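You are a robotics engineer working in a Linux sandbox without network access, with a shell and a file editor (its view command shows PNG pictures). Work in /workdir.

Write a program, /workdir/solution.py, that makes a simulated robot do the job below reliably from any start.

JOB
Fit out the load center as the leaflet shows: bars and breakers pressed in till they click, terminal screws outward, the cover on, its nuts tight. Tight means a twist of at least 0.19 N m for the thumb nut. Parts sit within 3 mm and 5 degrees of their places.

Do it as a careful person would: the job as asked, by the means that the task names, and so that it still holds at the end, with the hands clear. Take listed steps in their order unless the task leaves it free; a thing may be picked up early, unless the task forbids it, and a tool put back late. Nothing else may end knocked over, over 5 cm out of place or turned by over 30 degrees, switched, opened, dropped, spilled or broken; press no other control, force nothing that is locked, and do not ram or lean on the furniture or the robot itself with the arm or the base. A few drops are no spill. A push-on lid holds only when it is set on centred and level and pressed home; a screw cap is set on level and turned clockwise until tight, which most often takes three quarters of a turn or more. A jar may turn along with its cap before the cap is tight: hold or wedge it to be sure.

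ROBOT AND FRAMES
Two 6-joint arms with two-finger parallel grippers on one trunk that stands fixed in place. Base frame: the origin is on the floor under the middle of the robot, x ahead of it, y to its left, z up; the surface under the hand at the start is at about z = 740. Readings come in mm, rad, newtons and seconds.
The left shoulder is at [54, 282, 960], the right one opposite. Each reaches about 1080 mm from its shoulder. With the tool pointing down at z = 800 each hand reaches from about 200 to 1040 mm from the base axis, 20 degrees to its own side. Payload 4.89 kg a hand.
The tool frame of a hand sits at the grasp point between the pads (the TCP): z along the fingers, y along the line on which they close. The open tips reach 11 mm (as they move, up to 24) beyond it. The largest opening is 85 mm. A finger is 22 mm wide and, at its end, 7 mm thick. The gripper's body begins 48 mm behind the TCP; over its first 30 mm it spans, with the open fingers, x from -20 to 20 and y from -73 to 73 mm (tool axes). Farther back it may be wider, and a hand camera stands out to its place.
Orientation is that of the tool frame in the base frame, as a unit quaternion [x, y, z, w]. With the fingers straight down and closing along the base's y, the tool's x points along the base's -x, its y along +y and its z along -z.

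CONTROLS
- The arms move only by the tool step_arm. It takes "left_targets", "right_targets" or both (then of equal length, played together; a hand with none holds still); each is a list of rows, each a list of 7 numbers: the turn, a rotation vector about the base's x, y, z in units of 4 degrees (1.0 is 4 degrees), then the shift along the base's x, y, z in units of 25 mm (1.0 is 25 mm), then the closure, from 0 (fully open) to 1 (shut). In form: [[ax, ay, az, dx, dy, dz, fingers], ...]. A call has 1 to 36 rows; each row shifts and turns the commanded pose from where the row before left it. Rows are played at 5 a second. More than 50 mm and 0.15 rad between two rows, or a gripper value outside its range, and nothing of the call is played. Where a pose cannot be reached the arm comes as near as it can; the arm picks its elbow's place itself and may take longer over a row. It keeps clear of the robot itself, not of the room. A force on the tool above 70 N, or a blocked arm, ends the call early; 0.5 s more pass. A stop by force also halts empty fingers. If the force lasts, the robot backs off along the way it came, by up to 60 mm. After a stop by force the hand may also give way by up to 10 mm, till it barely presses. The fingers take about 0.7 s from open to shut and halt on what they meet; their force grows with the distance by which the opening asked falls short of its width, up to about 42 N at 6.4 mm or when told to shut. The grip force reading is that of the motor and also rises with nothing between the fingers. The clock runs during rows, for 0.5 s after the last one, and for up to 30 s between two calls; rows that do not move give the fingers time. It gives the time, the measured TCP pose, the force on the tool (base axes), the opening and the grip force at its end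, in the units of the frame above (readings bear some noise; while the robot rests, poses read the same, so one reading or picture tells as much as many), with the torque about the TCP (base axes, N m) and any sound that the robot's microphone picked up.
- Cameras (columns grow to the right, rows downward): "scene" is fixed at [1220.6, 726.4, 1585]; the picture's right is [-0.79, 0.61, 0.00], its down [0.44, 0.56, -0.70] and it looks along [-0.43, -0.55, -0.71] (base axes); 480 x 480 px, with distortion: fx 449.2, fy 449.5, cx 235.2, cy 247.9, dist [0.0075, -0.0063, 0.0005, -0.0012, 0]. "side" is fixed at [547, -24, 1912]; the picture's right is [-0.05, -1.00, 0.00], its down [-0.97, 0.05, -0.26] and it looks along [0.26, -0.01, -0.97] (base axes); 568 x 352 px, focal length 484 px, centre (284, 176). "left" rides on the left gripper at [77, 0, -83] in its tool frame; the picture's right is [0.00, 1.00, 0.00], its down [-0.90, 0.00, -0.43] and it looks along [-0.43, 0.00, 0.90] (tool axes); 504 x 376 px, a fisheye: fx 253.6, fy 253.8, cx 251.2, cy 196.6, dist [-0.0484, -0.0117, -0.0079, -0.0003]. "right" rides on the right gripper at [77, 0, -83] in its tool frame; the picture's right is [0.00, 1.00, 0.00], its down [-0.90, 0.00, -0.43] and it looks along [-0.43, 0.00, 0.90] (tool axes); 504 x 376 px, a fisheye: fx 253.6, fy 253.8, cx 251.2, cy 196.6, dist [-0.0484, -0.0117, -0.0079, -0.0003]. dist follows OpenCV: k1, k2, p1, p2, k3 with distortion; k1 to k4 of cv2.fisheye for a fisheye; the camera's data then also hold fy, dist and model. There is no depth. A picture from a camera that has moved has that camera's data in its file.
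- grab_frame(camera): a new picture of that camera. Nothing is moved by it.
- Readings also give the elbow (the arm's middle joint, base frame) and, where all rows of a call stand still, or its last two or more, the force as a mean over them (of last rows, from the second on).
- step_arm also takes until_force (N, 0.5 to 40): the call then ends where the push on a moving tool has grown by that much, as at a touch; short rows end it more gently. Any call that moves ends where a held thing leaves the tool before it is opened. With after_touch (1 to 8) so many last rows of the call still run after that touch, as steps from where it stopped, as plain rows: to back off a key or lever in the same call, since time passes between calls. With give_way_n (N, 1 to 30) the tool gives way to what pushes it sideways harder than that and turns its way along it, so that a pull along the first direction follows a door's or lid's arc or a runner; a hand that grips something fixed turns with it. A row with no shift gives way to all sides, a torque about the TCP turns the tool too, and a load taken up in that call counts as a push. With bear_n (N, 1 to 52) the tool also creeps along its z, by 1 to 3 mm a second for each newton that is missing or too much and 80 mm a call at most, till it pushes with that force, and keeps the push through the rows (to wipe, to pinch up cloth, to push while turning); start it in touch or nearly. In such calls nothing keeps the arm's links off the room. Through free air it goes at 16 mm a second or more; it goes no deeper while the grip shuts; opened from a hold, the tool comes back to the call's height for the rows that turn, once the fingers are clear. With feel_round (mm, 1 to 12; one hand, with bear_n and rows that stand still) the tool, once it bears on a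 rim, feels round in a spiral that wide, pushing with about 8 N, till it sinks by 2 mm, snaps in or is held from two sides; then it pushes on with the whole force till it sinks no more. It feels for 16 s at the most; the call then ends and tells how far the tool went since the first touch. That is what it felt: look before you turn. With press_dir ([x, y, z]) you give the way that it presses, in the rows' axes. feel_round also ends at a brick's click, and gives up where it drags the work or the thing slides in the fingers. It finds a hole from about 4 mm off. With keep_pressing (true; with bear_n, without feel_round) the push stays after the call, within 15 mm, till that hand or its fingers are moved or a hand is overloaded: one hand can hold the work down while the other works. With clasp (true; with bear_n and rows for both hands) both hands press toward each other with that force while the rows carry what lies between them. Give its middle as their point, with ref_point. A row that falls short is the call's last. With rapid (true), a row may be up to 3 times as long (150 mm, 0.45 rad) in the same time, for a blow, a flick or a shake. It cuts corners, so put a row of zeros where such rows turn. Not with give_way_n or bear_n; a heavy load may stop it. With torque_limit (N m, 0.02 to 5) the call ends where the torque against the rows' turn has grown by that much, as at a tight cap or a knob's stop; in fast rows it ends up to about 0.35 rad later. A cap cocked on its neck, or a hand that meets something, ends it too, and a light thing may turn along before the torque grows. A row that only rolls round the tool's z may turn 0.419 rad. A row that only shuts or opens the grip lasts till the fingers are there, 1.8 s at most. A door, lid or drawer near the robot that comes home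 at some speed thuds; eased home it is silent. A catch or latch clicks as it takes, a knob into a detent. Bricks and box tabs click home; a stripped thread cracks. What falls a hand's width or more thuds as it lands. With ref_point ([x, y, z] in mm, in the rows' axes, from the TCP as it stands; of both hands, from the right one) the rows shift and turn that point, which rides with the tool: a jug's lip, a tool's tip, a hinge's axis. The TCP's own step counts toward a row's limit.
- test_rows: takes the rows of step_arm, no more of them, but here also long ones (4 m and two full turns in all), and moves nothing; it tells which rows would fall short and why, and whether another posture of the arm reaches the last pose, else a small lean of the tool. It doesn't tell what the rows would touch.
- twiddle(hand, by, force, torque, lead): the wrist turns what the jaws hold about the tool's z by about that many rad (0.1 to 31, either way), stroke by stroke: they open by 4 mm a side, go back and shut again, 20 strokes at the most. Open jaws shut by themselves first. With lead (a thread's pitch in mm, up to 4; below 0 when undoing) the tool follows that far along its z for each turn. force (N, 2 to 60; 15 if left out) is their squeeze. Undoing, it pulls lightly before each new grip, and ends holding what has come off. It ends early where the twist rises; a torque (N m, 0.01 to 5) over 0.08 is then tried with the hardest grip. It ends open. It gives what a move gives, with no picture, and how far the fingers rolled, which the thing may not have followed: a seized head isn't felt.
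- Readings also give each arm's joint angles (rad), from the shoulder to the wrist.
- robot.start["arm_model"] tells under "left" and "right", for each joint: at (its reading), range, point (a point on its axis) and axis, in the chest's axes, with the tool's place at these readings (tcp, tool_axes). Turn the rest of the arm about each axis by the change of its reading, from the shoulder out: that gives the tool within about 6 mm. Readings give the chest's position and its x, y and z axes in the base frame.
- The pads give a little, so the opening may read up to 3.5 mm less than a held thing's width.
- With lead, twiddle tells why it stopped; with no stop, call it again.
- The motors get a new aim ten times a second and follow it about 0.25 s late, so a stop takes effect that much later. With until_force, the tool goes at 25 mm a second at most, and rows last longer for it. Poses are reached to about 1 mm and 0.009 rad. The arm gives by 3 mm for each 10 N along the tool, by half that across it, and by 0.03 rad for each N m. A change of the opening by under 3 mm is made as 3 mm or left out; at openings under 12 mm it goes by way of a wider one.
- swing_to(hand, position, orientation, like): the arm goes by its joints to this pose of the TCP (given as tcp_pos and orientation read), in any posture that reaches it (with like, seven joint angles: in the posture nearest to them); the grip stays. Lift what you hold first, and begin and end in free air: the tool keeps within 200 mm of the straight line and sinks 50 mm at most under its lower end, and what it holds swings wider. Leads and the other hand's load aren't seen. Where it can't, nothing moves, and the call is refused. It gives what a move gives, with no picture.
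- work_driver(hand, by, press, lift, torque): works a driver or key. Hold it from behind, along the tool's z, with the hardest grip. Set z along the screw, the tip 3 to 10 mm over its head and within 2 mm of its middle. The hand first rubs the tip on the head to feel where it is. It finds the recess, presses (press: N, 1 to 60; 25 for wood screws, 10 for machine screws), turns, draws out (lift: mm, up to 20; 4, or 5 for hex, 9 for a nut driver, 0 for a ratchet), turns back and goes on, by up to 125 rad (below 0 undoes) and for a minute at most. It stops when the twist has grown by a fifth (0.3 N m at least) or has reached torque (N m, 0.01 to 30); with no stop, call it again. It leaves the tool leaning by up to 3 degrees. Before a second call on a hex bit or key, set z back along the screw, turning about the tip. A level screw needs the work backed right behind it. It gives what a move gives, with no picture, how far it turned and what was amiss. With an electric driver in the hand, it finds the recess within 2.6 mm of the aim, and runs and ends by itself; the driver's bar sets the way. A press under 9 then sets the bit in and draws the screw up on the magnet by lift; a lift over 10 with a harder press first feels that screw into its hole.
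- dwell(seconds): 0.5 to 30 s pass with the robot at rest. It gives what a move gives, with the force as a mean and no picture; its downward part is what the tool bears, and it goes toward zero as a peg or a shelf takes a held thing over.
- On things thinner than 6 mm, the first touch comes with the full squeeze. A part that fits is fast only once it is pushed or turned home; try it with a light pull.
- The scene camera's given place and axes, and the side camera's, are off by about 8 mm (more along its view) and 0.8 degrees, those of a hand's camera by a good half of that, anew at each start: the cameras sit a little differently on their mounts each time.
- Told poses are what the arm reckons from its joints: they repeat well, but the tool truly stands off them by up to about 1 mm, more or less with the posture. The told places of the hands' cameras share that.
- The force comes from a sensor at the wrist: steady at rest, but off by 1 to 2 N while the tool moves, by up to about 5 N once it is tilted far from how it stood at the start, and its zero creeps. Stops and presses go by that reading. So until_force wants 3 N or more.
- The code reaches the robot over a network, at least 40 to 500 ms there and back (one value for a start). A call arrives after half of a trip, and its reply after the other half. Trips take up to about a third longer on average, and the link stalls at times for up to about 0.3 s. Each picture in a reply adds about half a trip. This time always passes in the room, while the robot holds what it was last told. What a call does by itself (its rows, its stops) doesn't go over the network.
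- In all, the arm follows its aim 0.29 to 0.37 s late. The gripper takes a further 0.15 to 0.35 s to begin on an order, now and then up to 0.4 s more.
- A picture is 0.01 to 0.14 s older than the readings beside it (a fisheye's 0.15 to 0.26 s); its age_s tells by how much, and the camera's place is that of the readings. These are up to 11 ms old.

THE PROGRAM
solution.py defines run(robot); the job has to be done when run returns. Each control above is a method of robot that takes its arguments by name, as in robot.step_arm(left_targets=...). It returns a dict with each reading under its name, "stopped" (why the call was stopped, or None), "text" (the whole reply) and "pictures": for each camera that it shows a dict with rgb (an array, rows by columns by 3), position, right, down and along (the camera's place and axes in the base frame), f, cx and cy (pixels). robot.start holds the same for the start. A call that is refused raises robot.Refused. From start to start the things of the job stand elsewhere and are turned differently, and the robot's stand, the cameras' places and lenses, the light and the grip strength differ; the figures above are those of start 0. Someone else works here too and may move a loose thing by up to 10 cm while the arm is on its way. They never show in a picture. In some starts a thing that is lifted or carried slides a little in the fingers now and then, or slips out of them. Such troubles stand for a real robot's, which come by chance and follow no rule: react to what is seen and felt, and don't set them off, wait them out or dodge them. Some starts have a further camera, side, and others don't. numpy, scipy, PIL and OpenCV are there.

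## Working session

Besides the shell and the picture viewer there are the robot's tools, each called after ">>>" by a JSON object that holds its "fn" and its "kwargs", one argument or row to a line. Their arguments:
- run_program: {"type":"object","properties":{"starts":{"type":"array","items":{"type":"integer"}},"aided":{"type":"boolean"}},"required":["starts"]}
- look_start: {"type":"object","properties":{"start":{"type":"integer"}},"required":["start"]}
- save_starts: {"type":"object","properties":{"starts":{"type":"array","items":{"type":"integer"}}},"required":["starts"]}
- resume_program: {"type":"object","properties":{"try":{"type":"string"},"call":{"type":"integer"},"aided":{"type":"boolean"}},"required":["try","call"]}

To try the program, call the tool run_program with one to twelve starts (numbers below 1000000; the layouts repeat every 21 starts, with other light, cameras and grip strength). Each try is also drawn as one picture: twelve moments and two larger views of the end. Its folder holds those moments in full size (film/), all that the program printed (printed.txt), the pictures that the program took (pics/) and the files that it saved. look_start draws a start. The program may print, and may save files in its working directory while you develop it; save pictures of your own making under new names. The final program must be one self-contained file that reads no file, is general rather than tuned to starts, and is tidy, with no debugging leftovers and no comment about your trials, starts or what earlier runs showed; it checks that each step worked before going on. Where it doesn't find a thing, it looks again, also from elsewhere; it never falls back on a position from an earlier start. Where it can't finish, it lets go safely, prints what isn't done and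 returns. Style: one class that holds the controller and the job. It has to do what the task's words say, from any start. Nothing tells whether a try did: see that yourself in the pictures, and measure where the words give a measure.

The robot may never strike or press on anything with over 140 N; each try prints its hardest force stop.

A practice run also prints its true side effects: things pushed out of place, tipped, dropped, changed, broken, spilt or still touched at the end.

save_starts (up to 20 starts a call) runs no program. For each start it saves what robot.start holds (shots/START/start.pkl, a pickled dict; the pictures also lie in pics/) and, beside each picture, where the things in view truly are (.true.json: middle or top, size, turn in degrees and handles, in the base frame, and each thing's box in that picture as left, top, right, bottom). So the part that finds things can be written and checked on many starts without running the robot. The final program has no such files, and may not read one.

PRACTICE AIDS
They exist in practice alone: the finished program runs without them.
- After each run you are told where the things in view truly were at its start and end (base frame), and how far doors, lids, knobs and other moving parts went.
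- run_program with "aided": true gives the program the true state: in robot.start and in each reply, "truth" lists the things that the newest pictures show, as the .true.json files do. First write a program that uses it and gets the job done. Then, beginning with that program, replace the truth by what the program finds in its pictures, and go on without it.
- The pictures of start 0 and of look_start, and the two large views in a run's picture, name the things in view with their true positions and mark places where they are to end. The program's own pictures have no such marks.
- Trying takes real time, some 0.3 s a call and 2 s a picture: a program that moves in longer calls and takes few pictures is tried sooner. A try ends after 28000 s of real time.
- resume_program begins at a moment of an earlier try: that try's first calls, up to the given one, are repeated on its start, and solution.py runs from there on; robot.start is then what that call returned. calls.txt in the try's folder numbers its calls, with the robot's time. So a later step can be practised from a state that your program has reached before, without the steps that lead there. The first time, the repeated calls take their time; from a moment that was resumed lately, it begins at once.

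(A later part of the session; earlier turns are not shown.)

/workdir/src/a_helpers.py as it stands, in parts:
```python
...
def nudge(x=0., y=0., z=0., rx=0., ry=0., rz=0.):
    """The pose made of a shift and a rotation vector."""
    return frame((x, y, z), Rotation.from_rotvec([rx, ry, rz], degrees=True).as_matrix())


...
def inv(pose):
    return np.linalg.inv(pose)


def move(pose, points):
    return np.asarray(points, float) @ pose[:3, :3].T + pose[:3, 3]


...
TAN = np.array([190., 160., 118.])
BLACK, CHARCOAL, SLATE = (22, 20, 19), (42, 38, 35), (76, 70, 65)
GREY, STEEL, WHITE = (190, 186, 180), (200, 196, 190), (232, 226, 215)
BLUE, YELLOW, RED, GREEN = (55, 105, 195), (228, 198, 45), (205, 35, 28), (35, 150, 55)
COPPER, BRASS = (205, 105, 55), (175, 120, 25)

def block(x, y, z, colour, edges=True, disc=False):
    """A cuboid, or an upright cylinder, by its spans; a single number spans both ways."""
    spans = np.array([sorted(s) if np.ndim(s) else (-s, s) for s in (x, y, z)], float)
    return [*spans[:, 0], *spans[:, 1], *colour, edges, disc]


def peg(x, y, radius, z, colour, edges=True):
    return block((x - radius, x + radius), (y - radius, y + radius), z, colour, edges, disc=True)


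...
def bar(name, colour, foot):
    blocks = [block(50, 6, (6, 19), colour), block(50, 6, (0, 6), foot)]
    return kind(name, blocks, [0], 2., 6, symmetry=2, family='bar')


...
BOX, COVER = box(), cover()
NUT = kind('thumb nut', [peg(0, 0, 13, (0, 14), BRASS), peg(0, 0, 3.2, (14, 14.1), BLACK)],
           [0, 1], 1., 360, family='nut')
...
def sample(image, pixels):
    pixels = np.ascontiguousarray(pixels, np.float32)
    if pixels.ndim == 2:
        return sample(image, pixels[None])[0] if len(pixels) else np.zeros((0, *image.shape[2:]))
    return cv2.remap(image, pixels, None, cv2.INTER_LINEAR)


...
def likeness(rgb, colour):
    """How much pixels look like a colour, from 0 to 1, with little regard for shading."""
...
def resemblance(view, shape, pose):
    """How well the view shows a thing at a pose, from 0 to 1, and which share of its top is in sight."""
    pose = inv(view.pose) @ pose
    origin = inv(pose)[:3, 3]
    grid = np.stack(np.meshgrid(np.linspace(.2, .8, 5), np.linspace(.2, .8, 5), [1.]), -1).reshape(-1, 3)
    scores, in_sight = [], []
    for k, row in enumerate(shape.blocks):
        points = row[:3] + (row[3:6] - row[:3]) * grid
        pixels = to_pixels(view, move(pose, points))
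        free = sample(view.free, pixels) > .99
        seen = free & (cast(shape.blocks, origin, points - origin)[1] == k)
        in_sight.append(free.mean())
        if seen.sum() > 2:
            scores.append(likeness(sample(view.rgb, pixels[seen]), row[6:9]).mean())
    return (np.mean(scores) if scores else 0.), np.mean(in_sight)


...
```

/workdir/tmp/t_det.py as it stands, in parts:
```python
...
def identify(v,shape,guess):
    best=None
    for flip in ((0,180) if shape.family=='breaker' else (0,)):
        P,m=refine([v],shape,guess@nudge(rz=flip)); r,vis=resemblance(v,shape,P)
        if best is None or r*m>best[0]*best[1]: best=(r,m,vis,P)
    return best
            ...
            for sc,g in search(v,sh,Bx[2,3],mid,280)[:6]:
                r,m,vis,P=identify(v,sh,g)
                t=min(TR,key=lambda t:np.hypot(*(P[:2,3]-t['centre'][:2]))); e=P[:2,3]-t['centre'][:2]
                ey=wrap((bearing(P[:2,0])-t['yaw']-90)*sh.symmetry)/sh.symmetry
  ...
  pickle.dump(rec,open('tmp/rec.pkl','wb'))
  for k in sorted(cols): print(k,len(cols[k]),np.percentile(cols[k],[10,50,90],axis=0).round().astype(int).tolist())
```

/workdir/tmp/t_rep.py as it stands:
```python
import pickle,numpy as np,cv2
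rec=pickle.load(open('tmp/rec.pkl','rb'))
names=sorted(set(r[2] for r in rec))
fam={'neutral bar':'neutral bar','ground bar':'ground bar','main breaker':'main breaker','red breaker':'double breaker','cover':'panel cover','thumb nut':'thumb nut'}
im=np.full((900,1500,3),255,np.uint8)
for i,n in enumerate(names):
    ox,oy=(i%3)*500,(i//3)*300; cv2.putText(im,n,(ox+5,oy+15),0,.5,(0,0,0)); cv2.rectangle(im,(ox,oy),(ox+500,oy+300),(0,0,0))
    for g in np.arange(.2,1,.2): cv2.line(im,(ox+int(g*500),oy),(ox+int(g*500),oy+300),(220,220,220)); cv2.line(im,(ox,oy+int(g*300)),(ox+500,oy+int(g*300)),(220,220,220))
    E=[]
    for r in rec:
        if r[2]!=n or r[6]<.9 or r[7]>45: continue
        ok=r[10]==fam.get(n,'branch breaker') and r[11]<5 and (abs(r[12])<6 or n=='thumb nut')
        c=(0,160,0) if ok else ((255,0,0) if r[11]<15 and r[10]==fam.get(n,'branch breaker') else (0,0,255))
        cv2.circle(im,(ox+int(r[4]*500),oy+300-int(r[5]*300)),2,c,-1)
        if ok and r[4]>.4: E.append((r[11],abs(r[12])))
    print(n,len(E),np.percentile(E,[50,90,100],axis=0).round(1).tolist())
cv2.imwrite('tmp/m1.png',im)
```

View /workdir/tmp/m1.png

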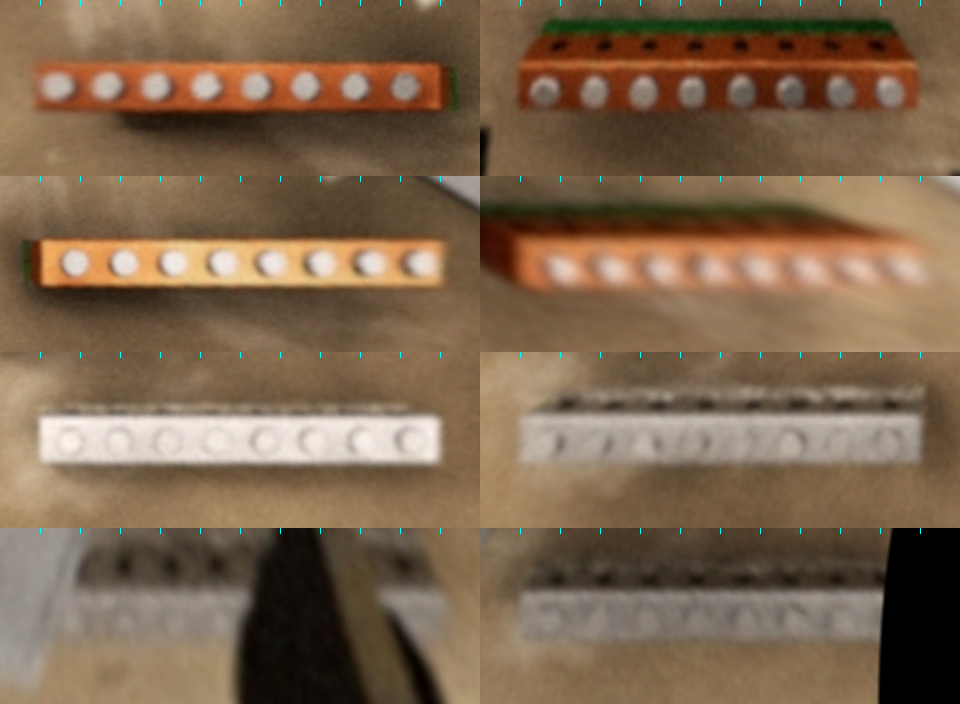

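```bash
cd /workdir && python3 - <<'E'
s=open('src/a_helpers.py').read()
s=s.replace("""BLACK, CHARCOAL, SLATE = (22, 20, 19), (42, 38, 35), (76, 70, 65)
GREY, STEEL, WHITE = (190, 186, 180), (200, 196, 190), (232, 226, 215)
BLUE, YELLOW, RED, GREEN = (55, 105, 195), (228, 198, 45), (205, 35, 28), (35, 150, 55)
COPPER, BRASS = (205, 105, 55), (175, 120, 25)""","""BLACK, CHARCOAL, SLATE = (45, 42, 38), (56, 52, 48), (76, 70, 65)
GREY, STEEL, WHITE = (190, 186, 180), (200, 196, 190), (240, 238, 232)
BLUE, YELLOW, RED, GREEN = (95, 145, 225), (228, 205, 55), (235, 50, 42), (55, 170, 72)
COPPER, BRASS, BORE = (205, 110, 58), (195, 142, 42), (70, 45, 12)""")
s=s.replace("""block(50, 6, (0, 6), foot)]
""","""block(50, 6, (0, 6), foot)]
    blocks += [peg(x, 0, 3.5, (19, 21), STEEL, edges=False) for x in np.linspace(-43, 43, 8)]
""")
s=s.replace("(14, 14.1), BLACK)","(14, 14.1), BORE)")
s=s.replace("""    grid = np.stack(np.meshgrid(np.linspace(.2, .8, 5), np.linspace(.2, .8, 5), [1.]), -1).reshape(-1, 3)
    scores, in_sight = [], []
    for k, row in enumerate(shape.blocks):
        points = row[:3] + (row[3:6] - row[:3]) * grid
""","""    grid = np.stack(np.meshgrid(np.linspace(-.42, .42, 9), np.linspace(-.3, .3, 5), [.5]), -1).reshape(-1, 3)
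    scores, in_sight = {}, []
    for k, row in enumerate(shape.blocks):
        points = (row[:3] + row[3:6]) / 2 + (row[3:6] - row[:3]) * grid * ([.7, 1, 1] if row[10] else 1)
""")
s=s.replace("""            scores.append(likeness(sample(view.rgb, pixels[seen]), row[6:9]).mean())
    return (np.mean(scores) if scores else 0.), np.mean(in_sight)""","""            scores.setdefault(tuple(row[6:9]), []).extend(likeness(sample(view.rgb, pixels[seen]), row[6:9]))
    return np.mean([np.mean(s) for s in scores.values()] or [0.]), np.mean(in_sight)""")
open('src/a_helpers.py','w').write(s)
s=open('tmp/t_det.py').read()
s=s.replace("                r,m,vis,P=identify(v,sh,g)\n","""                if (np.abs(move(inv(Bx),g[:3,3])[:2])<BOX.half).all(): continue
                r,m,vis,P=identify(v,sh,g)
                cv=[t for t in TR if t['name']=='panel cover'][0]
                if sh is not COVER and (np.abs(move(inv(nudge(*cv['centre'],rz=cv['yaw']+90)),P[:3,3])[:2])<COVER.half+3).all(): continue
""").replace("  for k in sorted(cols): print","  if 0: print")
open('tmp/t_det.py','w').write(s)
E
python3 tmp/t_det.py && python3 tmp/t_rep.py && python3 - <<'E'
import pickle
rec=pickle.load(open('/workdir/tmp/rec.pkl','rb'))
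for r in rec:
    if r[2]!='thumb nut' and r[6]>.9 and r[7]<45 and r[5]>.68 and (r[11]>5 or abs(r[12])>6): print([round(float(x),2) if not isinstance(x,str) else x for x in r])
E
```

```text
1 29; 2 29; 3 27; 4 28; 5 29; 6 28; 7 27; 8 28; 9 28; 10 27; blue breaker 85 [[0.8, 0.4], [1.7, 1.0], [2.8, 1.9]]
cover 23 [[0.6, 0.3], [1.2, 0.6], [1.5, 0.7]]
ground bar 15 [[0.6, 0.4], [1.6, 0.7], [2.1, 0.7]]
main breaker 10 [[0.7, 0.3], [1.3, 0.7], [1.7, 1.3]]
neutral bar 28 [[1.0, 0.2], [1.8, 0.5], [2.4, 0.6]]
red breaker 20 [[1.0, 0.4], [1.5, 0.9], [4.8, 1.3]]
thumb nut 40 [[1.0, 17.0], [1.6, 31.0], [2.8, 32.0]]
white breaker 57 [[1.0, 0.4], [2.4, 1.0], [3.2, 2.2]]
yellow breaker 94 [[0.8, 0.4], [1.9, 1.1], [2.8, 2.7]]
[1.0, 13.0, 'neutral bar', 0.27, 0.5, 0.7, 0.97, 43.84, 968.54, -679.94, 'double breaker', 267.23, -22.59]
[1.0, 17.0, 'ground bar', 0.16, 0.27, 0.72, 1.0, 5.18, 703.44, -16.98, 'branch breaker', 185.66, -89.76]
[2.0, 15.0, 'neutral bar', 0.34, 0.25, 0.74, 1.0, 30.35, 703.02, -43.67, 'branch breaker', 146.57, -62.82]
[2.0, 17.0, 'ground bar', 0.16, 0.27, 0.75, 1.0, 4.22, 701.92, -17.44, 'branch breaker', 170.22, -63.2]
[3.0, 1.0, 'neutral bar', 0.49, 0.89, 0.72, 0.97, 40.23, 944.88, 238.88, 'neutral bar', 15.67, 0.3]
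[5.0, 3.0, 'neutral bar', 0.37, 0.45, 0.74, 1.0, 33.6, 703.1, 18.46, 'branch breaker', 232.79, 83.72]
[5.0, 15.0, 'neutral bar', 0.36, 0.38, 0.71, 1.0, 32.74, 704.99, -8.51, 'branch breaker', 205.84, 84.13]
[5.0, 17.0, 'ground bar', 0.17, 0.25, 0.69, 1.0, 5.7, 703.42, -10.71, 'branch breaker', 203.91, 83.94]
[6.0, 3.0, 'neutral bar', 0.36, 0.36, 0.79, 1.0, 33.65, 702.36, 18.06, 'branch breaker', 224.2, -67.11]
[6.0, 12.0, 'white breaker', 0.53, 0.69, 0.74, 1.0, 37.65, 824.68, -235.32, 'branch breaker', 8.96, -0.12]
[6.0, 15.0, 'main breaker', 0.5, 0.51, 0.73, 1.0, 37.13, 980.63, -322.96, 'main breaker', 10.2, -0.44]
[6.0, 17.0, 'ground bar', 0.16, 0.24, 0.7, 1.0, 5.03, 702.51, -10.74, 'branch breaker', 196.79, -67.09]
[7.0, 12.0, 'white breaker', 0.57, 0.61, 0.7, 1.0, 42.84, 880.22, -218.72, 'branch breaker', 10.86, -0.21]
[7.0, 15.0, 'neutral bar', 0.41, 0.55, 0.73, 1.0, 34.73, 703.65, -6.83, 'branch breaker', 135.17, 86.9]
[8.0, 17.0, 'ground bar', 0.16, 0.28, 0.71, 1.0, 4.64, 703.31, -17.76, 'branch breaker', 136.39, 73.22]
[9.0, 15.0, 'neutral bar', 0.35, 0.24, 0.77, 1.0, 35.69, 701.73, 4.48, 'branch breaker', 191.84, 58.57]
[10.0, 15.0, 'neutral bar', 0.35, 0.34, 0.76, 1.0, 35.31, 702.1, -3.4, 'branch breaker', 218.02, 65.27]
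[10.0, 15.0, 'neutral bar', 0.35, 0.31, 0.76, 1.0, 29.56, 702.25, -50.76, 'branch breaker', 171.04, 65.27]
[10.0, 17.0, 'ground bar', 0.15, 0.26, 0.72, 1.0, 4.19, 701.33, -11.6, 'branch breaker', 209.98, 64.97]
```

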